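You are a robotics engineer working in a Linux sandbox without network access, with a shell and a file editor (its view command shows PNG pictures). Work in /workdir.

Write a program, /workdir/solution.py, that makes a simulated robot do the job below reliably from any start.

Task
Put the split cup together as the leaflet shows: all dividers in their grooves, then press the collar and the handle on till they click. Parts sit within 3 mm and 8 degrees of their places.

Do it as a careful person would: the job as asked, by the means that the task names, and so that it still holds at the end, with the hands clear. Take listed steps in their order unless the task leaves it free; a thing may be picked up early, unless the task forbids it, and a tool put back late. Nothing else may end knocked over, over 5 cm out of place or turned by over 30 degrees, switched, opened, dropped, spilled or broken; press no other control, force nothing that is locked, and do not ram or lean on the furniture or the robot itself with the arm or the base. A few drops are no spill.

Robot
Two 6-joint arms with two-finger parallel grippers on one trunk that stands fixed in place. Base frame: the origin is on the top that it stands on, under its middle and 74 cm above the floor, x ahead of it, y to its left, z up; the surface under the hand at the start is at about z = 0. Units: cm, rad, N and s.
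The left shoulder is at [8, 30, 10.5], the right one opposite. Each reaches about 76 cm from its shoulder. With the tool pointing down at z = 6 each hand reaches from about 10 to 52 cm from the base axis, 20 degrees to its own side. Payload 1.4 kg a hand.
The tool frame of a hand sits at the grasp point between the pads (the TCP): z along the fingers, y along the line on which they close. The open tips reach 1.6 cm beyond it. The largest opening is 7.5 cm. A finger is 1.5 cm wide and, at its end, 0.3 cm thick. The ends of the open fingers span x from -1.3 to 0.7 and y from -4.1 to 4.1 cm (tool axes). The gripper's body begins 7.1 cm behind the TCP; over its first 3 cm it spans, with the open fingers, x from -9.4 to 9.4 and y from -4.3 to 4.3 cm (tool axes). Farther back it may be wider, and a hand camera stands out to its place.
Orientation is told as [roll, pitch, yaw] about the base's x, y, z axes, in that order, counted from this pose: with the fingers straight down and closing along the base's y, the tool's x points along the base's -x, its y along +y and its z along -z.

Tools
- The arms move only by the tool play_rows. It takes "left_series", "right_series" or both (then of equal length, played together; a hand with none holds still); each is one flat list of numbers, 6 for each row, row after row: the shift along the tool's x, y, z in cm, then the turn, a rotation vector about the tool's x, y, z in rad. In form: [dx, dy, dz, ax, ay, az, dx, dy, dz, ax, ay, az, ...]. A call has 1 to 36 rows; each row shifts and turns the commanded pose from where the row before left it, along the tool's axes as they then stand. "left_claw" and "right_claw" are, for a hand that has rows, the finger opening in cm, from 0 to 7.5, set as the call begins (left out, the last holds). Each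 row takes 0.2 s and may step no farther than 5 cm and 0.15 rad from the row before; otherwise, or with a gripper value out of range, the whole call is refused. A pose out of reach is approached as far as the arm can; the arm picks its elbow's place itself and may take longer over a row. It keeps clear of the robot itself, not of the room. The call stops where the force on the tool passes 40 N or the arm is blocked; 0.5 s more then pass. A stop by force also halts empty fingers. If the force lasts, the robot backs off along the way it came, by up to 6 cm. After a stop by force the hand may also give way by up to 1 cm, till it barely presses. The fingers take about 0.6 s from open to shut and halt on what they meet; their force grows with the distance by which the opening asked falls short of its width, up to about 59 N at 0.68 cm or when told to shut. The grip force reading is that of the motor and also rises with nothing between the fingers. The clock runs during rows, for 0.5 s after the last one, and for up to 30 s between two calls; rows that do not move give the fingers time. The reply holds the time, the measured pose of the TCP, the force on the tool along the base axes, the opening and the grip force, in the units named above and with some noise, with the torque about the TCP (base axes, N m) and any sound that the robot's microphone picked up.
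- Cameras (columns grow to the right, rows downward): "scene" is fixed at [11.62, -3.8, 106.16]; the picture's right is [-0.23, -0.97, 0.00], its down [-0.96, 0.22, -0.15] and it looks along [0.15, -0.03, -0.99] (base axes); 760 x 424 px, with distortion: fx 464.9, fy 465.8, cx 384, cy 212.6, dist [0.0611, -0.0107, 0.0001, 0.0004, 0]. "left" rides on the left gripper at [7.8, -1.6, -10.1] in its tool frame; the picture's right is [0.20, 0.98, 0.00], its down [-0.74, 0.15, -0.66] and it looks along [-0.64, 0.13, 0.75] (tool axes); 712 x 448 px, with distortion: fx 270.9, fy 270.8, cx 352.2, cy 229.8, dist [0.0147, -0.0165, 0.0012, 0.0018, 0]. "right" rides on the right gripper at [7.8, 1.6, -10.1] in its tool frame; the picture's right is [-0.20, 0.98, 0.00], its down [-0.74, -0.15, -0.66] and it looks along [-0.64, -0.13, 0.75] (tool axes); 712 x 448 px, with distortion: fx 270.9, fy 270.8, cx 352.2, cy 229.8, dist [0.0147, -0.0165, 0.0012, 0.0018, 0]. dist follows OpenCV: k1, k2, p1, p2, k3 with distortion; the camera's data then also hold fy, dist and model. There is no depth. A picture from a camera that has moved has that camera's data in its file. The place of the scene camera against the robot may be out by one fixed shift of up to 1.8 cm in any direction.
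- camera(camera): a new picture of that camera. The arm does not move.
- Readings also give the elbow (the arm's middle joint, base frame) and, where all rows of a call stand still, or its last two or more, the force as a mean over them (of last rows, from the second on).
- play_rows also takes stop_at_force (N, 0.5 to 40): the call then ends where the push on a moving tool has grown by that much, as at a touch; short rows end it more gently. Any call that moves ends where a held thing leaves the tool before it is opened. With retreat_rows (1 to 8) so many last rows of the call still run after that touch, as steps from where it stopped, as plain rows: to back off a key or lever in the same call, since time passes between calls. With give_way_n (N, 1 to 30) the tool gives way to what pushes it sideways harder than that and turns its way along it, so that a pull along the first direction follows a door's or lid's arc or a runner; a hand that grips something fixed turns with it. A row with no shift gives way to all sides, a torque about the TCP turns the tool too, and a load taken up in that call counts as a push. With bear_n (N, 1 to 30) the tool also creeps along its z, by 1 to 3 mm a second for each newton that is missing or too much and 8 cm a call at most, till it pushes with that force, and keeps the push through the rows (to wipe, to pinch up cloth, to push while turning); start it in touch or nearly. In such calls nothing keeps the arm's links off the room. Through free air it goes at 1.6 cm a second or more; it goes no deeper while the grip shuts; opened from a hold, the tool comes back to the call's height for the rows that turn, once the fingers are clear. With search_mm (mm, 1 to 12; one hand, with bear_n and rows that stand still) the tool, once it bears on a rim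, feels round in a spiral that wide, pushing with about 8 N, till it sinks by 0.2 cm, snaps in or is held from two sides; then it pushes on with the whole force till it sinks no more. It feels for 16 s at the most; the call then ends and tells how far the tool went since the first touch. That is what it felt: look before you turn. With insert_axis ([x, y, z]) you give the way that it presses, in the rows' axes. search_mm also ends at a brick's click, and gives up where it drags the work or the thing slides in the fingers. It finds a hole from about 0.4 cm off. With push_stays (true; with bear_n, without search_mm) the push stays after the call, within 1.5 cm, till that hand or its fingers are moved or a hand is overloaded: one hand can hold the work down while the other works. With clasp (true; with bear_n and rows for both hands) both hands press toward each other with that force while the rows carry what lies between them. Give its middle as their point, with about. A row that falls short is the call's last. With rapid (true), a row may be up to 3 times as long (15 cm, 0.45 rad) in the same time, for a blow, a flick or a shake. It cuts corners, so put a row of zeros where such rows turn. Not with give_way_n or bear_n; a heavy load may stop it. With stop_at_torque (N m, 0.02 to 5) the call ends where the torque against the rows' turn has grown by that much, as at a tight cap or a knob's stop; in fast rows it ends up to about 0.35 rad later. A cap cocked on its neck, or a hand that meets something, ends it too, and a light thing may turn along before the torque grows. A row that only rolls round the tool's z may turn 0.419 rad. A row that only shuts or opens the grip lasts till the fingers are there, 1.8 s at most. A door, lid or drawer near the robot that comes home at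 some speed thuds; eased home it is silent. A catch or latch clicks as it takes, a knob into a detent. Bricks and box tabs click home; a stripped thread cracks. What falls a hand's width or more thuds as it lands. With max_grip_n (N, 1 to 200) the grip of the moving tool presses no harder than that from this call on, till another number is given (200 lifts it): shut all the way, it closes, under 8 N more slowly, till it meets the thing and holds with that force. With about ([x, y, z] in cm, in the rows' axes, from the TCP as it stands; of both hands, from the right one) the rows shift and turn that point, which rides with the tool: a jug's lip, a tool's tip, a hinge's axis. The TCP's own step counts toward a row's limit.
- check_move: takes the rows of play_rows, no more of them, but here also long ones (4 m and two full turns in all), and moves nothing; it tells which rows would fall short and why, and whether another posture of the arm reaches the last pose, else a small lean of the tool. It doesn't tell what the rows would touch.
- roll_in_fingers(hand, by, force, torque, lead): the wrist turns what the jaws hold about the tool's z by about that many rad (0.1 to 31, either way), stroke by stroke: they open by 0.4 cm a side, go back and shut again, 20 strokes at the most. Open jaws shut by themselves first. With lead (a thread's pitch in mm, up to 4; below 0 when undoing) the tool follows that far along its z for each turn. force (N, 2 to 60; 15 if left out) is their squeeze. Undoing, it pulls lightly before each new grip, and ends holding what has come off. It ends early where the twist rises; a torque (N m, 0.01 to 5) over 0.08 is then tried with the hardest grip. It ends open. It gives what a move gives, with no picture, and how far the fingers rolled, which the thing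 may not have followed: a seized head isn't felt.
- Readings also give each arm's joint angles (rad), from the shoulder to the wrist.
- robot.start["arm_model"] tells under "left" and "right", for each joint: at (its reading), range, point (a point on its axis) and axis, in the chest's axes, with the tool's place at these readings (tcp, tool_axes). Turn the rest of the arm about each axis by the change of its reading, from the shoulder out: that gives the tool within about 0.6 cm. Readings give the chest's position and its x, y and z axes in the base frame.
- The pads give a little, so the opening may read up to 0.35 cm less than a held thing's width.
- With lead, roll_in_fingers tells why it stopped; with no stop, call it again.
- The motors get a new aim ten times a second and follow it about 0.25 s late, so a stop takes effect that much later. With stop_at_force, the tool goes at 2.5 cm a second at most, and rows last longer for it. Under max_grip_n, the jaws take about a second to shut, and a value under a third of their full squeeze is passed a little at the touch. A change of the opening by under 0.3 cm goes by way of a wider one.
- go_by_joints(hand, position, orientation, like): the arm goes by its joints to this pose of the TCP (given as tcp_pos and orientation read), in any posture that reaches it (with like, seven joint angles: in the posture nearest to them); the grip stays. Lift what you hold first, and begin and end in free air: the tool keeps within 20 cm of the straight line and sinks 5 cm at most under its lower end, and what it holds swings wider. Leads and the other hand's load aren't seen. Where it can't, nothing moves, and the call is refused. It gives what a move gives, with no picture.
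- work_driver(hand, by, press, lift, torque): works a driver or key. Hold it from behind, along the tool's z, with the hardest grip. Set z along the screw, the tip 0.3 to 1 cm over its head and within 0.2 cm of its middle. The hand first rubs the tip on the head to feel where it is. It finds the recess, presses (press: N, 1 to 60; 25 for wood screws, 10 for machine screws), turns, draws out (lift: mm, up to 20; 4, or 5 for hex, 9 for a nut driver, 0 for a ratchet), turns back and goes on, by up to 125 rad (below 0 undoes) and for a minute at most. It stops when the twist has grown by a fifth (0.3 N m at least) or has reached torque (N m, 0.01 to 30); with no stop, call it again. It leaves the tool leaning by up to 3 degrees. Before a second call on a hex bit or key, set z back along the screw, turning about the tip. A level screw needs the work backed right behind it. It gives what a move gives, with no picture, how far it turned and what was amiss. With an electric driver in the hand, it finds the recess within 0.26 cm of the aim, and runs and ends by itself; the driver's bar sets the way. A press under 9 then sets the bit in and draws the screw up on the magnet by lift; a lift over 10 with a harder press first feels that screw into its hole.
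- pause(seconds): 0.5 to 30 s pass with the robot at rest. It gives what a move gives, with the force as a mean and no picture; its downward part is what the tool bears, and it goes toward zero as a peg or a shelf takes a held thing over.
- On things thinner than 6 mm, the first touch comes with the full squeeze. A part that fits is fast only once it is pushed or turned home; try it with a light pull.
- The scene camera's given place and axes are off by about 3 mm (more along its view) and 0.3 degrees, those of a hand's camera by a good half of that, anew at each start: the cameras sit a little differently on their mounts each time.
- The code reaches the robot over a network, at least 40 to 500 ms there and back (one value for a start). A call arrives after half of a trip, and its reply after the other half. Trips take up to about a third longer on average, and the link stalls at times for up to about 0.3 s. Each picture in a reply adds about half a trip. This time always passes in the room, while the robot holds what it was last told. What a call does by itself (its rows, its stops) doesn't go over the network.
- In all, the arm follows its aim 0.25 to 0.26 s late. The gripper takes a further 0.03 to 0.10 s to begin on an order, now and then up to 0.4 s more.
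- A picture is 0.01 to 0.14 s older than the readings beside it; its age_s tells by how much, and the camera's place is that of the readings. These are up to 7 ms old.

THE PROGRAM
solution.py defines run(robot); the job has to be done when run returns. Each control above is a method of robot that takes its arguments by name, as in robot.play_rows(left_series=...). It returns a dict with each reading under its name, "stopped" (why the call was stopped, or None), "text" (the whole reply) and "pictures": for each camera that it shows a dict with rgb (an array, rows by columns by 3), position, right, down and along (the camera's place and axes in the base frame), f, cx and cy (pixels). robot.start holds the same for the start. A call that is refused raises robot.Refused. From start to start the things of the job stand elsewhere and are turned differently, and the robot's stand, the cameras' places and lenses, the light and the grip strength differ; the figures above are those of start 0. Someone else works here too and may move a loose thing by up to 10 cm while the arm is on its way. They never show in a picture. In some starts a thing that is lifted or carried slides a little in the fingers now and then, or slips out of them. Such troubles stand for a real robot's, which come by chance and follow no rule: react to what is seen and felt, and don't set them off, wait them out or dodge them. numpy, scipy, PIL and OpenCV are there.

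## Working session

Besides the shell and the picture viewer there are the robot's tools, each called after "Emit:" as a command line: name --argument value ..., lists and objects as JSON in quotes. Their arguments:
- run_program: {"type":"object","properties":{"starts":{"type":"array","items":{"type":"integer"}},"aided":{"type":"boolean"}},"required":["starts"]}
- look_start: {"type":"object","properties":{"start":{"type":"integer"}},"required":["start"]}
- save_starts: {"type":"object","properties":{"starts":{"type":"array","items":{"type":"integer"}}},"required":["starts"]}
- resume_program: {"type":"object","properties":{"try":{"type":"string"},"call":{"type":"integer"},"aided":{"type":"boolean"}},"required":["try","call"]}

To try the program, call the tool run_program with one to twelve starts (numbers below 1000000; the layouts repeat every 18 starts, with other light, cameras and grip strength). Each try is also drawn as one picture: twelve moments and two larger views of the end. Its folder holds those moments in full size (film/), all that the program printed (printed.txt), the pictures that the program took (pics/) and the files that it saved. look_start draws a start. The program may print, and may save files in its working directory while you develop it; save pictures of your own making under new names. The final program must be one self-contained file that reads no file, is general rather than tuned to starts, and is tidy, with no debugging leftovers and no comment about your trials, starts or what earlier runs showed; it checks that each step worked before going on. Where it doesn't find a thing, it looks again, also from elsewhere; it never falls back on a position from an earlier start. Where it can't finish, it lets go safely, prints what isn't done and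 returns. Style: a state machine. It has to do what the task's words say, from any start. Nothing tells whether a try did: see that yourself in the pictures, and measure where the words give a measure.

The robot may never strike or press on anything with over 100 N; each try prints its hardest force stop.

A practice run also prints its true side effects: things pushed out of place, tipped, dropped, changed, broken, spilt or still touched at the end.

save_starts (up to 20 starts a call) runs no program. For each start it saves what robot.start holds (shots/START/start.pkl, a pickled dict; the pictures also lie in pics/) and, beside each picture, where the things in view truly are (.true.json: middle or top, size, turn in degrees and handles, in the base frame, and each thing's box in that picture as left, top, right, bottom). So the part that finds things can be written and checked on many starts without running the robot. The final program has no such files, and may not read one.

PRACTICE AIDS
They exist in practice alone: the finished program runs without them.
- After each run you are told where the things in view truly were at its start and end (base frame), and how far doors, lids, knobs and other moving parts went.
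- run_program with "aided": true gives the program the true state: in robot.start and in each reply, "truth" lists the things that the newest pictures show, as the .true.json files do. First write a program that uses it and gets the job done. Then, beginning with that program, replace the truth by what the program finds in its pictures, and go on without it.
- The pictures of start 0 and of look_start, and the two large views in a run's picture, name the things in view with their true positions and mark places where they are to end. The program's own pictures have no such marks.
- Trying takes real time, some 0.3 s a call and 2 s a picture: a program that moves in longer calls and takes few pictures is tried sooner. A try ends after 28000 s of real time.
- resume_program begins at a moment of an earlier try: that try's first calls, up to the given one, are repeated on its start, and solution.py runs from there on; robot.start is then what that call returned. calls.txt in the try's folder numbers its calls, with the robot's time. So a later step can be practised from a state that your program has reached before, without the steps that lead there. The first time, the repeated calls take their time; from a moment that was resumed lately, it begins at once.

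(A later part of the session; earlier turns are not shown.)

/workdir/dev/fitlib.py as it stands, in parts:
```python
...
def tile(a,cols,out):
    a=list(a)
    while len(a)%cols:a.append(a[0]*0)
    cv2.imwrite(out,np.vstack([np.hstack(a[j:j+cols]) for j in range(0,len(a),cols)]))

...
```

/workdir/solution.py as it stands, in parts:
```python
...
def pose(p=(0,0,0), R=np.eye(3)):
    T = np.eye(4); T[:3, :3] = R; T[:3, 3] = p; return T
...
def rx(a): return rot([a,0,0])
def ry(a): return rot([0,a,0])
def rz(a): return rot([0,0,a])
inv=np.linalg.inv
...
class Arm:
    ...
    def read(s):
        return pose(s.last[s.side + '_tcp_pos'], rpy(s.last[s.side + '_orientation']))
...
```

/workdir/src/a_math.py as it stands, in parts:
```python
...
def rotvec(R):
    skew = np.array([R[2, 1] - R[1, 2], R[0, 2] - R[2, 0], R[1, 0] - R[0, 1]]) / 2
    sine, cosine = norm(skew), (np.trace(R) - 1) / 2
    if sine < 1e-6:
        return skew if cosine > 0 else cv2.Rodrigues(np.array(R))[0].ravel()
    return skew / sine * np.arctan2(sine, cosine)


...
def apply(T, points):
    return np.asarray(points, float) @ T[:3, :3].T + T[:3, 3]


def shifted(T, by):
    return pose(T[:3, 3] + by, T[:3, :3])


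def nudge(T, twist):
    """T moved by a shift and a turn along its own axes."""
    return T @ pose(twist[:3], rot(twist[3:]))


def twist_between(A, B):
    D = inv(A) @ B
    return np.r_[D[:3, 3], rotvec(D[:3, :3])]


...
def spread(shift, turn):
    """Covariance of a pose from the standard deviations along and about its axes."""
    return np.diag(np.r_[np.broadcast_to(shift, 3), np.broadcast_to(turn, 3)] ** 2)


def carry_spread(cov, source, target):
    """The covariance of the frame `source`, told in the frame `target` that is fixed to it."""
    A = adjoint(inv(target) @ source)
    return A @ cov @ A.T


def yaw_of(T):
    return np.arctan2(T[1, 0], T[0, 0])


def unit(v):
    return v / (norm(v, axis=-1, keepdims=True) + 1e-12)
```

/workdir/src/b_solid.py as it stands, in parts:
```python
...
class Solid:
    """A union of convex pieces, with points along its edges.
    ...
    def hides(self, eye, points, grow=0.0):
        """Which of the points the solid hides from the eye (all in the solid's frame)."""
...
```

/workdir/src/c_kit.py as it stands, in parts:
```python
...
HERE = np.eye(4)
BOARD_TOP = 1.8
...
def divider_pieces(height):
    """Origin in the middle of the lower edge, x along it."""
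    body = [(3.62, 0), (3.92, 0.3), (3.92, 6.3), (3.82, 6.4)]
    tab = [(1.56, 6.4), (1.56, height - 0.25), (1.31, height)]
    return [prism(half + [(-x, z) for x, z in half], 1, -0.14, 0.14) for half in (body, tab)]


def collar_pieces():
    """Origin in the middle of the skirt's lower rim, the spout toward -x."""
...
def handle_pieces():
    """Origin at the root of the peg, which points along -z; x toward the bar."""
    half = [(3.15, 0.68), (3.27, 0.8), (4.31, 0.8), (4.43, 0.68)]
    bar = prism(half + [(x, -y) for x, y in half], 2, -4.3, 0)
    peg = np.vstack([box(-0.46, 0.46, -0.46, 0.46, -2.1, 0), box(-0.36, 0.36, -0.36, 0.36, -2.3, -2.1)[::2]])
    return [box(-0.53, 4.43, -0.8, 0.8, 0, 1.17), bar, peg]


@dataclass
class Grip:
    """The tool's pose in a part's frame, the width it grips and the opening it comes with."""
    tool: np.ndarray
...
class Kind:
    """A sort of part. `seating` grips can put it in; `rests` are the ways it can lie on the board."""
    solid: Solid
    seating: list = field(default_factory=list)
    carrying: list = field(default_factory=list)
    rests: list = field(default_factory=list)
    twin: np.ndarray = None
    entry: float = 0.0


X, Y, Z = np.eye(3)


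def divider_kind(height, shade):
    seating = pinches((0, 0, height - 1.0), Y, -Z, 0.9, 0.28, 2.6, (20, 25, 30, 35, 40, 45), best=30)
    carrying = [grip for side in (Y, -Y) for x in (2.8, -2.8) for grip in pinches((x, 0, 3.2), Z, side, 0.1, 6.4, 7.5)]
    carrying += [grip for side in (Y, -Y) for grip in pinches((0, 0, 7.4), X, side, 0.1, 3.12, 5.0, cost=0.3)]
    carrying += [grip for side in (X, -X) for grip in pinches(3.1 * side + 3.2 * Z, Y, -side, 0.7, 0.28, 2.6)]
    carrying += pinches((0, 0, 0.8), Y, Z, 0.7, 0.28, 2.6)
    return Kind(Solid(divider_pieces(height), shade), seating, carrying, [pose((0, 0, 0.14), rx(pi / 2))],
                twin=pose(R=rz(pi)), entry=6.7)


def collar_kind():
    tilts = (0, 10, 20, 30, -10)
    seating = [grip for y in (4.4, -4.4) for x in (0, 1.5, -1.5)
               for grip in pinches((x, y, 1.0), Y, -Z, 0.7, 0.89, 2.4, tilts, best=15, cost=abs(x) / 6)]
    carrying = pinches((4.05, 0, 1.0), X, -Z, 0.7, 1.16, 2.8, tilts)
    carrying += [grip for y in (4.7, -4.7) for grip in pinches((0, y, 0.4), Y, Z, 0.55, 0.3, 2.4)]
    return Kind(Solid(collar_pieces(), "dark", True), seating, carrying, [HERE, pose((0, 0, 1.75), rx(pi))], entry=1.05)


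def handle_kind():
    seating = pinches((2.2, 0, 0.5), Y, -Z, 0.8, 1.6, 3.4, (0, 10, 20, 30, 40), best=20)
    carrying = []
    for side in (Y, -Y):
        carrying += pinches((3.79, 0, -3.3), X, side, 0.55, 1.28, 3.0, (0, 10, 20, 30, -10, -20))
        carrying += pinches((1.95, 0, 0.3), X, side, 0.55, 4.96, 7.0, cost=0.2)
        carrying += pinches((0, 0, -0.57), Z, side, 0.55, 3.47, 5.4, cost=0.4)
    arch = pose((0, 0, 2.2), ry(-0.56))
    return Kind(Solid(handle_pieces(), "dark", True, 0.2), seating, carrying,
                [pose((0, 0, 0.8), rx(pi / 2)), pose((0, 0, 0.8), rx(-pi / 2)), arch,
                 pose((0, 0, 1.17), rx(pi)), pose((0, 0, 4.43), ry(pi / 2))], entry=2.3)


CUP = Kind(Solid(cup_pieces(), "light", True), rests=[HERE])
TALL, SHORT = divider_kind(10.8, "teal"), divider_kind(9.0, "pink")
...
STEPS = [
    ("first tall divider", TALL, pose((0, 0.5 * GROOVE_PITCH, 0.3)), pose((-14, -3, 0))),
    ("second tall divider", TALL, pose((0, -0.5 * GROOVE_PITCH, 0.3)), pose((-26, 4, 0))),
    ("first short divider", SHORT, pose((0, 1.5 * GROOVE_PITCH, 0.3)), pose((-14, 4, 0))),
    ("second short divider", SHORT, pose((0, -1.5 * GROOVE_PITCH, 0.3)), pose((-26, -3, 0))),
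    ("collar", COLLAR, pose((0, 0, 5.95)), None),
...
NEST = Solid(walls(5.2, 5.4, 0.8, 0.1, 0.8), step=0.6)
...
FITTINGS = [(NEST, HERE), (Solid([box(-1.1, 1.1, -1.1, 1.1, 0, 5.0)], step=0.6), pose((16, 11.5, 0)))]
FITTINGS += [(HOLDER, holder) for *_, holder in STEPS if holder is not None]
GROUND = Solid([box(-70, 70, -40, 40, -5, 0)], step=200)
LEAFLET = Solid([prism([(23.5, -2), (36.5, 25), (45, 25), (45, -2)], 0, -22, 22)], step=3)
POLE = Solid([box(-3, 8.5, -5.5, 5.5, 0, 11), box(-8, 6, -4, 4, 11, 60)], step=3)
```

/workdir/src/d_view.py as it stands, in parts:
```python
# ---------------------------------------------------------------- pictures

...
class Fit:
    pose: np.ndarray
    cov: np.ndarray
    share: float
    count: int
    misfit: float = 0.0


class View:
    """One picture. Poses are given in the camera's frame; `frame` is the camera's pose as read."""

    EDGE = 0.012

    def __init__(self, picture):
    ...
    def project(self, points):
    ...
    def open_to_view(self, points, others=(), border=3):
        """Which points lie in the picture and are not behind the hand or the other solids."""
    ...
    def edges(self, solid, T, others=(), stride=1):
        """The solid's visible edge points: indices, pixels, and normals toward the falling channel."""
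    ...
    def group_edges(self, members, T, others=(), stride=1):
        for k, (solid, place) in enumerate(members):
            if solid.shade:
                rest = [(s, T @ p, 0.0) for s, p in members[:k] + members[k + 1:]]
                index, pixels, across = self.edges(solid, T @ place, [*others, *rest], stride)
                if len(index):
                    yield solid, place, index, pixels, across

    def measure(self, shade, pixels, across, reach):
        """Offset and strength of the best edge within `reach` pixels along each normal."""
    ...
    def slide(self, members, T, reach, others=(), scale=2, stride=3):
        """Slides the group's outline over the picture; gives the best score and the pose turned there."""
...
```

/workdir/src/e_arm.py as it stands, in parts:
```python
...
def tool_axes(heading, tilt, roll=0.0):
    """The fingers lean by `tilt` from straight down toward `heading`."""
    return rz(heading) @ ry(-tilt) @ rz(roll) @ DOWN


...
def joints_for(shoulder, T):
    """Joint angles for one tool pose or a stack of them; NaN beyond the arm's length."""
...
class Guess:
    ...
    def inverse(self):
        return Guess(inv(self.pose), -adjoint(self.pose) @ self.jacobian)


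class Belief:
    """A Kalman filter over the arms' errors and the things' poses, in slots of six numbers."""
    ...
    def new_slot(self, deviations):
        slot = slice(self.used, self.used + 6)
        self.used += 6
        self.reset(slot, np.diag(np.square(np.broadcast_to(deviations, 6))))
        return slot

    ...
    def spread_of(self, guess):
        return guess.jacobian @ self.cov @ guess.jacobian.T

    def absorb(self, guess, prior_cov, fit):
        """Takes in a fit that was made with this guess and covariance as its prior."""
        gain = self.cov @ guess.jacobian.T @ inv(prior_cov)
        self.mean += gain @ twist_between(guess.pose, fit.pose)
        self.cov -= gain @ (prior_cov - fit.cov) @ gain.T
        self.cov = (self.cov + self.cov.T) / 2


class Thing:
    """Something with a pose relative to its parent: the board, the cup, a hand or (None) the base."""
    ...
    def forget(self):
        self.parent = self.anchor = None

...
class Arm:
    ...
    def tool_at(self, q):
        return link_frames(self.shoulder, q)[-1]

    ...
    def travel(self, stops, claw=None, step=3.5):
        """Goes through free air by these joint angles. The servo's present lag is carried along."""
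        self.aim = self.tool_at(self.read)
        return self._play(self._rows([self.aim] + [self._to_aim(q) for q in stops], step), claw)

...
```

```bash
cd /workdir/src; python3 - <<'E'
s=open('c_kit.py').read()
s=s.replace('''    return Kind(Solid(divider_pieces(height), shade), seating, carrying, [pose((0, 0, 0.14), rx(pi / 2))],
                twin=pose(R=rz(pi)), entry=6.7)''','''    return Kind(Solid(divider_pieces(height), shade), [rx(pi / 2)], seating, carrying, 6.7, pose(R=rz(pi)))''')
s=s.replace('''    return Kind(Solid(collar_pieces(), "dark", True), seating, carrying, [HERE, pose((0, 0, 1.75), rx(pi))], entry=1.05)''','''    return Kind(Solid(collar_pieces(), "dark", True), [rx(0), rx(pi) @ ry(-0.03)], seating, carrying, 1.05)''')
s=s.replace('''    arch = pose((0, 0, 2.2), ry(-0.56))
    return Kind(Solid(handle_pieces(), "dark", True, 0.2), seating, carrying,
                [pose((0, 0, 0.8), rx(pi / 2)), pose((0, 0, 0.8), rx(-pi / 2)), arch,
                 pose((0, 0, 1.17), rx(pi)), pose((0, 0, 4.43), ry(pi / 2))], entry=2.3)''','''    rests = [rx(pi / 2), rx(-pi / 2), ry(-0.54), rx(pi), ry(pi / 2)]
    return Kind(Solid(handle_pieces(), "dark", True, 0.2), rests, seating, carrying, 2.3)''')
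s=s.replace('''    """A sort of part. `seating` grips can put it in; `rests` are the ways it can lie on the board."""
    solid: Solid
    seating: list = field(default_factory=list)
    carrying: list = field(default_factory=list)
    rests: list = field(default_factory=list)
    twin: np.ndarray = None
    entry: float = 0.0
''','''    """A sort of part.

    `rests` are the ways it can lie, `seating` the grips that can put it in and `carrying` the others.
    It meets the cup `entry` above its seat. `twin` is a turn that leaves it looking the same.
    """
    solid: Solid
    rests: list
    seating: list = field(default_factory=list)
    carrying: list = field(default_factory=list)
    entry: float = 0.0
    twin: np.ndarray = None

    def resting(self, R, x, y, level):
        """The pose, turned by R, with its middle over (x, y) and its lowest point at this level."""
        corners = self.solid.corners @ R.T
        return pose(np.r_[[x, y] - (R @ self.solid.middle)[:2], level - corners[:, 2].min()], R)
''')
s=s.replace('rests=[HERE])','[rx(0)])')
s=s.replace('''GROUND = Solid([box(-70, 70, -40, 40, -5, 0)], step=200)
''','''BOARD = Solid([box(-36, 36, -10, 22, -BOARD_TOP, 0)], step=200)
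TABLE = Solid([box(-5, 90, -90, 90, -5, 0)], step=200)
UNSURVEYED = Solid([box(16, 90, -55, 55, 0, 14), box(52, 90, -40, 30, 14, 28)], step=200)
''')
open('c_kit.py','w').write(s)

s=open('d_view.py').read()
s=s.rstrip()+'''

    def locate(self, members, prior, cov, others=()):
        """Like `fit`, but first searches as widely as the prior is unsure."""
        corners = np.vstack([apply(place, box(*np.c_[solid.low, solid.high].ravel())) for solid, place in members])
        draws = [nudge(prior, twist) for twist in DICE.multivariate_normal(np.zeros(6), cov, 24)]
        moves = np.array([self.project(apply(T, corners)) for T in draws]) - self.project(apply(prior, corners))
        blur = np.median(norm(moves, axis=2))
        warp = np.median(norm(moves - np.median(moves, axis=1, keepdims=True), axis=2))
        best = self.fit(members, prior, cov, others=others, reaches=(6, 4, 2.5, 1.5)[int(blur < 1.5):])
        if blur > 2.5:
            tries = [prior] + draws[:int(max(0, 5 * warp - 5))]
            slid = sorted((self.slide(members, T, 3 * blur + 6, others) for T in tries), key=lambda s: -s[0])
            fits = [self.fit(members, prior, cov, T, others, (6, 5, 4, 2.5, 1.5)) for _, T in slid[:3]]
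            best = max([best] + fits, key=lambda fit: fit.merit)
        return best

    def blobs(self, shade, grid, size, others, count):
        """The points of a regular grid around which the picture has most of this shade, at this size in cells."""
        points = grid.reshape(-1, 3)
        seen = self.open_to_view(points, others).reshape(grid.shape[:2]).astype(np.float32)
        channel = self.rgb.min(2).astype(np.float32) if shade == "light" else self.channels[shade]
        values = cv2.remap(cv2.blur(channel, (3, 3)), self.project(grid).astype(np.float32), None, cv2.INTER_LINEAR)
        near, far = (cv2.GaussianBlur(values * seen, (0, 0), s) / (cv2.GaussianBlur(seen, (0, 0), s) + 1e-3)
                     for s in (size, 2.2 * size))
        contrast = (near - far) * cv2.GaussianBlur(seen, (0, 0), size)
        peaks = np.flatnonzero((contrast >= cv2.dilate(contrast, np.ones((9, 9)))) & (contrast > 0.5))
        return points[peaks[np.argsort(-contrast.ravel()[peaks])[:count]]]


'''
s=s.replace('''    misfit: float = 0.0

''','''    misfit: float = 0.0

    @property
    def merit(self):
        """The share of the model's edges that were found, less for few edges and for straying from the prior."""
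        return self.share * self.count / (self.count + 8) - 0.006 * max(0.0, self.misfit - 12)

''')
s=s.replace('''
@dataclass
class Fit:''','''
DICE = np.random.default_rng(1)


@dataclass
class Fit:''')
open('d_view.py','w').write(s)
E
cat > f_cell.py <<'E'
# ---------------------------------------------------------------- the work cell

class Trouble(Exception):
    """A step did not work out; the state machine takes stock and tries again."""


FIT_NOISE = spread(0.015, 0.0015)
GOOD_FIT = 0.42
VIEW_AXES = np.array([tool_axes(radians(heading), radians(tilt), radians(roll))
                      for heading in range(-180, 180, 15) for tilt in (-5, 8, 20, 32, 45, 58)
                      for roll in (0, 35, -35, 70, -70)])


class SceneCamera:
    name = "scene"

    def __init__(self, robot, belief):
        self.robot, self.belief, self.frame = robot, belief, None
        self.slot = belief.new_slot([1.0] * 3 + [0.006] * 3)

    def picture(self):
        view = View(self.robot.camera(camera="scene")["pictures"]["scene"])
        self.frame = view.frame
        return view

    def camera(self):
        return self.belief.guess(self.frame, self.slot)


class Cell:
    """What is known of the things and the arms, and the ways to look at them and move among them."""

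    def __init__(self, robot):
        self.belief = belief = Belief()
        self.arms = self.left, self.right = Arm(robot, "left", belief), Arm(robot, "right", belief)
        self.scene = SceneCamera(robot, belief)
        self.board, self.cup = Thing(belief, "board"), Thing(belief, "cup", CUP)
        self.parts = [Thing(belief, *step) for step in STEPS]

    def other(self, arm):
        return self.right if arm is self.left else self.left

    def fixtures(self):
        if not self.board.known:
            return [(POLE, HERE), (UNSURVEYED, HERE)]
        T = self.board.pose
        on_board = [(BOARD, HERE), (LEAFLET, HERE), *FITTINGS]
        return [(TABLE, HERE), (POLE, HERE)] + [(solid, T @ place) for solid, place in on_board]

    def things(self, *but):
        return [(thing.kind.solid, thing.pose) for thing in [self.cup, *self.parts] if thing.known and thing not in but]

    def obstacles(self, arm, *but):
        return self.fixtures() + self.things(arm.load, *but) + self.other(arm).bodies()

    def level_at(self, point):
        """The height of what a thing at this place rests on."""
        x, y, _ = apply(inv(self.board.pose), point)
        return BOARD_TOP if BOARD.low[0] < x < BOARD.high[0] and BOARD.low[1] < y < BOARD.high[1] else 0.0

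    # -- seeing

    def _in_the_way(self, eye, thing, grow=0.06):
        """What may hide the thing, in the camera's frame."""
        solids = [(solid, T, grow) for solid, T in self.things(thing)]
        if self.board.known:
            solids += [(solid, T, 0.05) for solid, T in self.fixtures()[3:]]
            if thing.kind.solid.shade == "dark":
                solids.append((BOARD, self.board.pose, 0.25))
        solids += [(solid, T, 0.3 + grow) for arm in self.arms if arm is not eye for solid, T in arm.bodies()]
        back = inv(eye.camera().pose)
        return [(solid, back @ T, by) for solid, T, by in solids]

    def _members(self, thing):
        return [(thing.kind.solid, HERE)] + [(NEST, HERE)] * (thing is self.cup)

    def sight(self, eye, view, thing, need=GOOD_FIT):
        """Fits a thing where it is believed to be; a good fit goes into the belief and is given back."""
        guess = eye.camera().inverse() @ thing.guess()
        cov = self.belief.spread_of(guess) + FIT_NOISE
        fit = view.locate(self._members(thing), guess.pose, cov, self._in_the_way(eye, thing))
        DBG_fit(self, eye, view, thing, guess, fit, need)  #DBG
        if fit.merit < need:
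            return None
        self.belief.absorb(guess, cov, fit)
        return fit

    def look(self, eye, *things):
        """One picture; gives those of the things that were seen where they are believed to be."""
        view = eye.picture()
        return [thing for thing in things if thing.known and self.sight(eye, view, thing)]

    def lay(self, thing, T, shift=1.0, turn=0.1, lean=0.015):
        """Believes that the thing lies on the board or the table at about this pose."""
        cov = carry_spread(spread([shift, shift, 0.04 + 3 * lean], [lean, lean, turn]),
                           pose(apply(T, thing.kind.solid.middle)), T)
        if thing is self.cup:
            self.board.put(None, pose((*T[:2, 3], BOARD_TOP), rz(yaw_of(T))), spread([shift, shift, 0.03], [0.002, 0.002, turn]))
            self.cup.put(self.board, HERE, spread([0.06, 0.06, 0.01], [0.002, 0.002, 0.01]))
        else:
            thing.put(self.board, inv(self.board.pose) @ T, cov)

    def search(self, eye, view, thing, lean=0.015):
        """Searches the whole picture for a thing that lies loose. Gives the best fit's merit and pose."""
        thing.forget()
        kind, camera = thing.kind, eye.camera()
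        back, others = inv(camera.pose), self._in_the_way(eye, thing, 0.5)
        xs, ys = np.meshgrid(np.arange(12, 54, 0.5), np.arange(-52, 44, 0.5))
        height = BOARD_TOP + min(kind.solid.high - kind.solid.low) * 0.7
        grid = apply(back, np.stack([xs, ys, np.full_like(xs, height)], axis=-1))
        members, slid = self._members(thing), []
        for seed in view.blobs(kind.solid.shade, grid, kind.solid.radius, others, 5):
            reach = (2 + 0.3 * kind.solid.radius) * view.focal[0] / seed[2]
            x, y, z = apply(camera.pose, seed)
            level = self.level_at((x, y, z)) if self.board.known else BOARD_TOP
            for rest in kind.rests:
                for yaw in np.arange(0, 2 * pi, pi / 12):
                    T = kind.resting(rz(yaw) @ rest, x, y, level)
                    slid.append((*view.slide(members, back @ T, reach, scale=2 + int(reach > 40)), T))
        best = 0.0, None
        for _, start, T in sorted(slid, key=lambda s: -s[0])[:10]:
            middle, eye_at = apply(T, kind.solid.middle), camera.pose[:3, 3]
            ray = apply(camera.pose @ start, kind.solid.middle) - eye_at
            T = shifted(T, eye_at + ray * (middle[2] - eye_at[2]) / min(ray[2], -1) - middle)
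            cov = carry_spread(spread([1.5, 1.5, 0.04 + 3 * lean], [lean, lean, 0.2]), pose(apply(T, kind.solid.middle)), T)
            cov += carry_spread(self.belief.spread_of(camera), camera.pose, T)
            fit = view.fit(members, back @ T, cov, others=self._in_the_way(eye, thing), reaches=(7, 6, 5, 4, 2.5, 1.5))
            merit = fit.merit * min(1.0, 1.6 * fit.count / max(1, len(View.edges(view.bare(), kind.solid, fit.pose)[0])))
            if merit > best[0]:
                seen = camera.pose @ fit.pose
                swing = rotvec(seen[:3, :3] @ T[:3, :3].T)
                level = apply(T, kind.solid.corners)[:, 2].min()
                flat = kind.resting(rz(swing[2]) @ T[:3, :3], *apply(seen, kind.solid.middle)[:2], level)
                best = merit, seen if lean > 0.1 else flat
        DBG_search(self, eye, view, thing, best)  #DBG
        return best

    # -- moving

    def clearance(self, arm, q, obstacles, opening=None, enough=3.0):
        bodies = arm.bodies(q, opening)
        load = [(arm.load.kind.solid, bodies[2][1] @ arm.load.local)] if arm.load else []
        return min(gap(bodies + load, obstacles, enough), gap(bodies[:4] + load, bodies[-1:], enough))

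    def _raised(self, arm, q, by):
        """The joints for the tool higher up, leaning outward where the wrist cannot keep its way."""
        lifted = joints_for(arm.shoulder, shifted(arm.tool_at(q), by * Z))
        room = 1.5 * JOINT_ROOM + np.abs(arm.belief.mean[arm.offsets])
        return np.clip(lifted, JOINT_LOW + room, JOINT_HIGH - room) if np.isfinite(lifted).all() else q

    def _way_is_free(self, arm, stops, obstacles, opening, ends, wanted):
        """The way keeps the wanted clearance, or near its two ends about what they have."""
        tips = [arm.tool_at(q)[:3, 3] for q in (stops[0], stops[-1])]
        for a, b in zip(stops, stops[1:]):
            count = int(np.abs(b - a) @ [45, 45, 40, 25, 20, 10] / 2.5) + 2
            for k in sorted(range(1, count + 1), key=lambda k: -(k & -k)):
                q = a + (b - a) * k / count
                tip = arm.tool_at(q)[:3, 3]
                need = min(wanted, *(end - 0.1 + 0.25 * norm(tip - at) for end, at in zip(ends, tips)))
                if need > 0 and self.clearance(arm, q, obstacles, opening, need) < need:
                    return False
        return True

    def way(self, arm, goal, opening=None):
        """Joint stops that lead to the goal clear of everything, or None."""
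        start, obstacles = arm.joints, self.obstacles(arm)
        ends = [self.clearance(arm, q, obstacles, opening) for q in (start, goal)]
        ways = [[goal]] + [[self._raised(arm, start, up), self._raised(arm, goal, down), goal]
                           for up, down in ((2, 2), (5, 2), (2, 5), (6, 6), (10, 5), (5, 10), (12, 12))]
        for _ in range(24):
            middle = self._raised(arm, start + (goal - start) * DICE.uniform(), DICE.uniform(3, 14))
            middle = np.clip(middle + DICE.normal(0, 0.2, 6), JOINT_LOW + 0.2, JOINT_HIGH - 0.2)
            ways.append([self._raised(arm, start, DICE.uniform(0, 7)), middle, self._raised(arm, goal, DICE.uniform(0, 7)), goal])
        for wanted in (2.5, 1.2):
            for stops in ways:
                if self._way_is_free(arm, [start] + stops, obstacles, opening, ends, wanted):
                    return stops
        return None

    def move(self, arm, goal, opening=None):
        """Goes to these joint angles; the other arm makes way if it must."""
        stops = self.way(arm, goal, opening)
        if stops is None and not self.other(arm).load:
            self.park(self.other(arm), make_way=False)
            stops = self.way(arm, goal, opening)
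        if stops is None or not arm.travel(stops, opening):
            raise Trouble(f"the {arm.name} arm found no free way")

    def park(self, arm, make_way=True):
        goal = np.array([0.2 * np.sign(arm.shoulder[1]), -0.25, -0.1, -0.3, 0, 0])
        if norm(goal - arm.joints) > 0.2:
            stops = self.way(arm, goal)
            if stops is not None:
                arm.travel(stops)

    def vantages(self, arm, target, wishes, distance, subject=(), avoid=(), margin=2.5):
        """Joint angles from which the arm's camera sees the target, the best first.

        `wishes` are the directions to look along. The `subject` things do not count as being in the way.
        """
        eye = arm.mount[:3, 3]
        poses, costs = [], []
        for slant, extra in ((0.33, 0.0), (0.5, 0.15)):
            directions = VIEW_AXES @ unit(np.array([-slant, -0.05 * eye[1], 1]))
            off = np.arccos(np.clip(directions @ unit(np.array(wishes, float)).T, -1, 1)).min(1)
            for stretch in (1.0, 1.15, 1.35, 1.6):
                stack = np.tile(HERE, (len(VIEW_AXES), 1, 1))
                stack[:, :3, :3], stack[:, :3, 3] = VIEW_AXES, target - stretch * distance * directions - VIEW_AXES @ eye
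                poses.append(stack)
                costs.append(off + extra + 0.8 * (stretch - 1))
        poses, costs = np.vstack(poses), np.concatenate(costs)
        keep = arm.room(poses) > 1.5 * JOINT_ROOM
        poses, joints = poses[keep], joints_for(arm.shoulder, poses[keep])
        costs = costs[keep] + 0.06 * norm(joints - arm.joints, axis=1)
        obstacles = self.obstacles(arm) + list(avoid)
        screens = self.things(arm.load, *subject) + self.other(arm).bodies() + list(avoid)
        spots = target + 1.5 * np.vstack([np.zeros(3), X, -X, Y, -Y])
        for k in np.argsort(costs)[:400]:
            if self.clearance(arm, joints[k], obstacles, 7.5, margin) >= margin:
                at = apply(poses[k], eye)
                if np.mean(sum(s.hides(apply(inv(T), at), apply(inv(T), spots)) for s, T in screens) > 0) < 0.3:
                    yield joints[k]

    def watch(self, arm, target, wishes, distance, **options):
        """Brings an empty hand's camera to bear on the target. Gives False if it cannot."""
        for _, q in zip(range(4), self.vantages(arm, np.array(target, float), wishes, distance, **options)):
            stops = self.way(arm, q, 7.5)
            if stops is not None:
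                return arm.travel(stops, 7.5)
        return False


E
python3 - <<'E'
s=open('/workdir/src/f_cell.py').read()
s=s.replace("merit = fit.merit * min(1.0, 1.6 * fit.count / max(1, len(View.edges(view.bare(), kind.solid, fit.pose)[0])))","merit = fit.merit * min(1.0, 1.5 * view.open_to_view(apply(fit.pose, kind.solid.points), others).mean())")
open('/workdir/src/f_cell.py','w').write(s)
E
cat > ../dev/dbg.py <<'E'
# dev-only helpers
import pickle, time, os
np.set_printoptions(precision=2, suppress=True, linewidth=190)
class _D: n=0; t=0; views=0; verbose=False; cpu=time.process_time(); save=True
def DBG(*a): print(f'[{_D.n} {_D.t:.0f}s]', *a, flush=True)
class DBG_Robot:
    def __init__(s, r):
        s.r=r; s.start=r.start; s.Refused=r.Refused; s.log=[]
    def __getattr__(s, name):
        f=getattr(s.r,name)
        def call(**k):
            out=f(**k); _D.n+=1; _D.t=out.get('time',_D.t)
            rec=dict(out)
            if out.get('pictures'): rec['pictures']={c:{a:b for a,b in p.items() if a!='rgb'} for c,p in out['pictures'].items()}
            s.log.append((name,k,rec)); _D.last=out
            if out.get('truth') is not None: _D.truth=out['truth']
            return out
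        return call
    def dump(s):
        if _D.save: pickle.dump(({k:v for k,v in s.start.items() if k!='pictures'},s.log),open('calls.pkl','wb'))
def DBG_reply(arm):
    r=arm.reply; t=r['text']
    odd=[l for l in t.split('\n') if not any(l.startswith(k) for k in ('time','left_','right_','chest'))and l.strip()]
    if r['stopped'] or odd: DBG('!!',arm.name,r['stopped'],odd)
def DBG_overlay(view,members,T,others,label,prior=None,size=300):
    pts=[np.c_[px,np.array(view.measure(s.shade,px,ac,2)).T] for s,_,i,px,ac in view.group_edges(members,T,others)]
    if not pts: return
    pts=np.vstack(pts); lo,hi=pts[:,:2].min(0),pts[:,:2].max(0); c=((lo+hi)/2).astype(int); h=int(min(350,max(hi-lo)/2+14))
    im=cv2.copyMakeBorder(view.rgb[:,:,::-1],400,400,400,400,0)[c[1]+400-h:c[1]+400+h,c[0]+400-h:c[0]+400+h]; z=size/(2*h)
    im=cv2.resize(im,(size,size),interpolation=cv2.INTER_CUBIC); im=np.clip(255*(im/255.)**0.75*1.1,0,255).astype(np.uint8)
    for x,y,off,st in pts: cv2.circle(im,(int((x-c[0]+h+.5)*z),int((y-c[1]+h+.5)*z)),1 if z>1.8 else 0,(0,255,0) if st>0.02 and abs(off)<0.9 else (0,0,255),-1)
    if view.size[0]==712: im=im[::-1,::-1].copy()
    cv2.putText(im,label,(2,12),0,0.42,(0,255,255)); os.makedirs('fits',exist_ok=True); _D.views+=1
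    cv2.imwrite(f'fits/{_D.n:04d}_{_D.views:04d}.jpg',im,[cv2.IMWRITE_JPEG_QUALITY,92])
def DBG_fit(cell,eye,view,thing,guess,fit,need):
    d=twist_between(guess.pose,fit.pose)
    DBG(f'   {eye.name[0]}:{thing.name:20s} merit {fit.merit:.2f} n {fit.count} mis {fit.misfit:.0f}',d[:3],np.degrees(d[3:]).round(1),'' if fit.merit>=need else 'REJ')
    DBG_overlay(view,cell._members(thing),fit.pose,cell._in_the_way(eye,thing),f'{_D.n} {eye.name[0]} {thing.name} {fit.merit:.2f}')
def DBG_search(cell,eye,view,thing,best):
    DBG(f'   search {eye.name}:{thing.name} {best[0]:.2f}',None if best[1] is None else (apply(best[1],thing.kind.solid.middle),round(np.degrees(yaw_of(best[1]))),best[1][2,:3]))
    if best[1] is not None: DBG_overlay(view,cell._members(thing),inv(eye.camera().pose)@best[1],(),f'{_D.n} S {eye.name[0]} {thing.name} {best[0]:.2f}')
E
cat > ../dev/build.py <<'E'
import sys,glob,re
# usage: build.py [final | extra.py]
def source(final=False,extra=None):
    files=sorted(glob.glob('/workdir/src/*.py')); parts=[open(f).read().rstrip()+'\n\n\n' for f in files]
    if final: return ''.join(l for l in ''.join(parts).splitlines(True) if '#DBG' not in l).rstrip()+'\n'
    return parts[0]+open('/workdir/dev/dbg.py').read()+'\n\n'+''.join(parts[1:])+(open(extra).read() if extra else '')
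if __name__=='__main__':
    a=sys.argv[1] if len(sys.argv)>1 else None
    s=source(a=='final',None if a=='final' else a); compile(s,'solution.py','exec'); open('/workdir/solution.py','w').write(s); print(len(s.splitlines()),'lines')
E
cat > ../dev/t1.py <<'E'
import sys,pickle,json,os,time; sys.path.insert(0,'/workdir/dev'); from build import source
t=time.time(); exec(source()); print('load',time.time()-t)
os.makedirs('/tmp/w',exist_ok=True); os.chdir('/tmp/w'); os.system('rm -rf fits')
class R:
    def __init__(s,st): s.start=st
    def camera(s,camera): return s.start
for i in map(int,sys.argv[1:]):
    c=Cell(R(pickle.load(open(f'/workdir/shots/{i}/start.pkl','rb')))); _D.n=i
    tr={x['name']:x for x in json.load(open(f'/workdir/shots/{i}/pics/000_scene.true.json'))['things']}
    print(i,[(tr[n]['centre'],tr[n]['yaw']) for n in('split cup','spout collar','cup handle') if n in tr])
    v=c.scene.picture(); t=time.time()
    for th in [c.cup]+c.parts[4:]:
        m,T=c.search(c.scene,v,th)
        if th is c.cup:
            T=pose(np.array(tr['split cup']['centre'])+[0,1.1,0],rz(-pi/2)) if m<.4 or abs(yaw_of(T)+pi/2)>.3 else T
        if m>.4 or th is c.cup: c.lay(th,T); c.sight(c.scene,v,th)
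    print(time.time()-t)
E
cd ../dev; python3 t1.py 0 2 4 6 9 10 13 14 17
```

```text
load 3.196636915206909
0 [([29.5, -9.1, 5.3], -90.0), ([38.0, -35.1, 2.7], -168.0), ([47.3, -14.1, 2.6], 137.0)]
[0 0s]    search scene:cup 0.31 (array([54.5 , -6.42,  5.3 ]), 39, array([0., 0., 1.]))
[0 0s]    s:cup                  merit 0.74 n 533 mis 1 [ 0.25 -1.2  -0.25] [-0.  -0.  -0.4] 
[0 0s]    search scene:collar 0.23 (array([27.86, -9.85,  2.64]), 89, array([-0.03,  0.  , -1.  ]))
[0 0s]    search scene:handle 0.54 (array([ 47.05, -14.63,   2.6 ]), 137, array([0., 1., 0.]))
[0 0s]    s:handle               merit 0.56 n 155 mis 0 [ 0.01 -0.02  0.01] [0.  0.4 0. ] 
8.84045958518982
2 [([29.5, 0.9, 5.3], -90.0), ([34.8, -26.2, 2.7], -5.0), ([26.4, -24.3, 2.6], 179.0)]
[2 0s]    search scene:cup 0.35 (array([ 57.13, -12.74,   5.3 ]), 86, array([0., 0., 1.]))
[2 0s]    s:cup                  merit 0.72 n 934 mis 1 [-0.31 -0.82 -0.41] [-0.   0.   0.3] 
[2 0s]    search scene:collar 0.56 (array([ 35.39, -28.02,   2.64]), 85, array([-0.03,  0.  , -1.  ]))
[2 0s]    s:collar               merit 0.57 n 412 mis 0 [-0.01  0.02  0.01] [ 0.2 -0.1  0.1] 
[2 0s]    search scene:handle 0.57 (array([ 26.22, -23.8 ,   2.6 ]), 180, array([0., 1., 0.]))
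[2 0s]    s:handle               merit 0.60 n 137 mis 0 [0. 0. 0.] [0.1 0.  0. ] 
10.358822107315063
4 [([29.5, -9.1, 5.3], -90.0), ([22.5, -29.3, 2.7], -14.0), ([44.3, -22.0, 3.6], -154.0)]
[4 0s]    search scene:cup 0.85 (array([29.46, -8.01,  5.3 ]), -90, array([0., 0., 1.]))
[4 0s]    s:cup                  merit 0.85 n 805 mis 0 [-0.01 -0.02 -0.28] [ 0.  -0.1 -0. ] 
[4 0s]    search scene:collar 0.61 (array([ 23.27, -29.02,   2.64]), 76, array([-0.03,  0.  , -1.  ]))
[4 0s]    s:collar               merit 0.62 n 426 mis 0 [ 0.01  0.   -0.03] [ 0.1 -0.1 -0.1] 
[4 0s]    search scene:handle 0.69 (array([ 44.2 , -20.89,   3.62]), -155, array([0.51, 0.  , 0.86]))
[4 0s]    s:handle               merit 0.69 n 146 mis 0 [-0.   -0.   -0.02] [ 0.   0.  -0.2] 
9.251420259475708
6 [([29.5, -14.1, 5.3], -90.0), ([40.2, -31.6, 2.7], 29.0), ([40.6, -6.9, 2.6], -65.0)]
[6 0s]    search scene:cup 0.34 (array([ 50.7 , -33.32,   5.3 ]), 108, array([0., 0., 1.]))
[6 0s]    s:cup                  merit 0.89 n 131 mis 1 [-0.97 -0.08  0.45] [ 0.1  0.1 -0.1] 
[6 0s]    search scene:collar 0.66 (array([ 39.99, -31.55,   2.7 ]), 29, array([0., 0., 1.]))
[6 0s]    s:collar               merit 0.66 n 416 mis 0 [-0.01 -0.    0.26] [ 0.1 -0.2 -0. ] 
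[6 0s]    search scene:handle 0.64 (array([29.26, 46.73,  0.8 ]), -82, array([0., 1., 0.]))
[6 0s]    s:handle               merit 0.65 n 162 mis 0 [-0.02  0.04 -0.04] [-0.  -0.8 -0.1] 
9.217928886413574
9 [([29.5, 0.9, 5.3], -90.0), ([24.5, -22.7, 2.7], 86.0), ([23.5, 10.6, 2.6], -97.0)]
[9 0s]    search scene:cup 0.27 (array([24.48, -6.31,  5.3 ]), -3, array([0., 0., 1.]))
[9 0s]    s:cup                  merit 0.74 n 788 mis 1 [ 1.1  -0.38 -0.22] [-0.  -0.1  0. ] 
[9 0s]    search scene:collar 0.62 (array([ 24.2 , -23.19,   2.64]), 87, array([-0.03,  0.  , -1.  ]))
[9 0s]    s:collar               merit 0.62 n 423 mis 0 [ 0.  -0.  -0.1] [-0.2 -0.2  0. ] 
[9 0s]    search scene:handle 0.57 (array([ 25.66, -18.49,   4.53]), 168, array([ 0.,  0., -1.]))
[9 0s]    s:handle               merit 0.56 n 129 mis 0 [0.01 0.03 0.01] [0.1 0.  2.9] 
9.435790538787842
10 [([29.5, 0.9, 5.3], -90.0), ([38.7, -17.4, 2.7], 108.0), ([47.9, 6.9, 2.6], 163.0)]
[10 0s]    search scene:cup 0.38 (array([ 58.16, -12.94,   5.3 ]), 84, array([0., 0., 1.]))
[10 0s]    s:cup                  merit 0.87 n 737 mis 0 [-0.96 -0.39 -0.07] [-0.   0.1  0.5] 
[10 0s]    search scene:collar 0.50 (array([ 38.97, -18.08,   2.7 ]), 108, array([0., 0., 1.]))
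[10 0s]    s:collar               merit 0.54 n 370 mis 0 [ 0.01 -0.   -0.03] [ 0.1 -0.   0.2] 
[10 0s]    search scene:handle 0.44 (array([26.34, -2.51,  4.53]), -178, array([ 0.,  0., -1.]))
[10 0s]    s:handle               merit 0.62 n 54 mis 0 [-0.02 -0.    0.  ] [-0.1 -0.   0.4] 
9.577790260314941
13 [([29.5, -9.1, 5.3], -90.0), ([25.9, -24.2, 2.7], 69.0), ([20.3, -11.7, 2.6], 64.0)]
[13 0s]    search scene:cup 0.28 (array([19.93, -5.68,  5.3 ]), 177, array([0., 0., 1.]))
[13 0s]    s:cup                  merit 0.78 n 806 mis 1 [-1.12 -0.16  0.2 ] [-0.  -0.1 -0.8] 
[13 0s]    search scene:collar 0.54 (array([ 25.67, -23.61,   2.64]), 70, array([-0.03,  0.  , -1.  ]))
[13 0s]    s:collar               merit 0.54 n 443 mis 0 [ 0.    0.   -0.09] [-0.  -0.2  0. ] 
[13 0s]    search scene:handle 0.62 (array([32.2 ,  5.78,  4.54]), 102, array([ 0.,  0., -1.]))
[13 0s]    s:handle               merit 0.61 n 108 mis 0 [ 0.01 -0.   -0.01] [-0.  -0.   0.2] 
9.046551704406738
14 [([29.5, -9.1, 5.3], -90.0), ([28.1, -33.1, 2.7], 33.0), ([40.7, -34.2, 2.6], -128.0)]
[14 0s]    search scene:cup 0.25 (array([45.72,  4.39,  5.3 ]), -62, array([0., 0., 1.]))
[14 0s]    s:cup                  merit 0.69 n 139 mis 0 [-0.03 -0.08 -0.06] [-0.  -0.   1.6] 
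[14 0s]    search scene:collar 0.32 (array([31.45,  4.3 ,  2.7 ]), -179, array([0., 0., 1.]))
[14 0s]    search scene:handle 0.61 (array([39.61,  4.32,  4.53]), 116, array([ 0.,  0., -1.]))
[14 0s]    s:handle               merit 0.61 n 96 mis 0 [ 0.03 -0.   -0.03] [-0.1  0.   0.1] 
7.2995381355285645
17 [([29.5, -9.1, 5.3], -90.0), ([24.3, -30.6, 2.7], 171.0), ([37.2, -8.4, 2.6], 35.0)]
[17 0s]    search scene:cup 0.84 (array([30.18, -8.94,  5.3 ]), -90, array([0., 0., 1.]))
[17 0s]    s:cup                  merit 0.83 n 820 mis 0 [-0.01 -0.01  0.05] [-0.  -0.1 -0.1] 
[17 0s]    search scene:collar 0.65 (array([ 25.08, -30.71,   2.64]), 171, array([-0.03,  0.  , -1.  ]))
[17 0s]    s:collar               merit 0.65 n 492 mis 0 [-0.    0.01 -0.13] [ 0.1 -0.2  0.1] 
[17 0s]    search scene:handle 0.70 (array([33.42,  5.56,  4.53]), -88, array([ 0.,  0., -1.]))
[17 0s]    s:handle               merit 0.70 n 153 mis 0 [0. 0. 0.] [-0.   0.  -0.1] 
8.44912576675415
```

```bash
cd /workdir/dev; cat > x1.py <<'E'
def run(robot):
    robot=DBG_Robot(robot)
    try:
        c=Cell(robot)
        for a in c.arms: c.park(a)
        v=c.scene.picture()
        for a,t,w in ((c.right,(31,-8,3),(0.35,0.45,-0.8)),(c.left,(31,2,3),(0.35,-0.45,-0.8))):
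            DBG(c.watch(a,t,[w],36),a.pose[:3,3],a.read)
            v=a.picture()
            m,T=c.search(a,v,c.cup)
            c.park(a)
        for a,t,w in ((c.right,(33,-27,2),(0.6,0,-0.8)),(c.right,(43,-5,2),(0.35,0.45,-0.8))):
            DBG(c.watch(a,t,[w],30),a.pose[:3,3],a.read)
            v=a.picture()
    finally:
        robot.dump()
E
python3 build.py x1.py
```

```text
1150 lines
```

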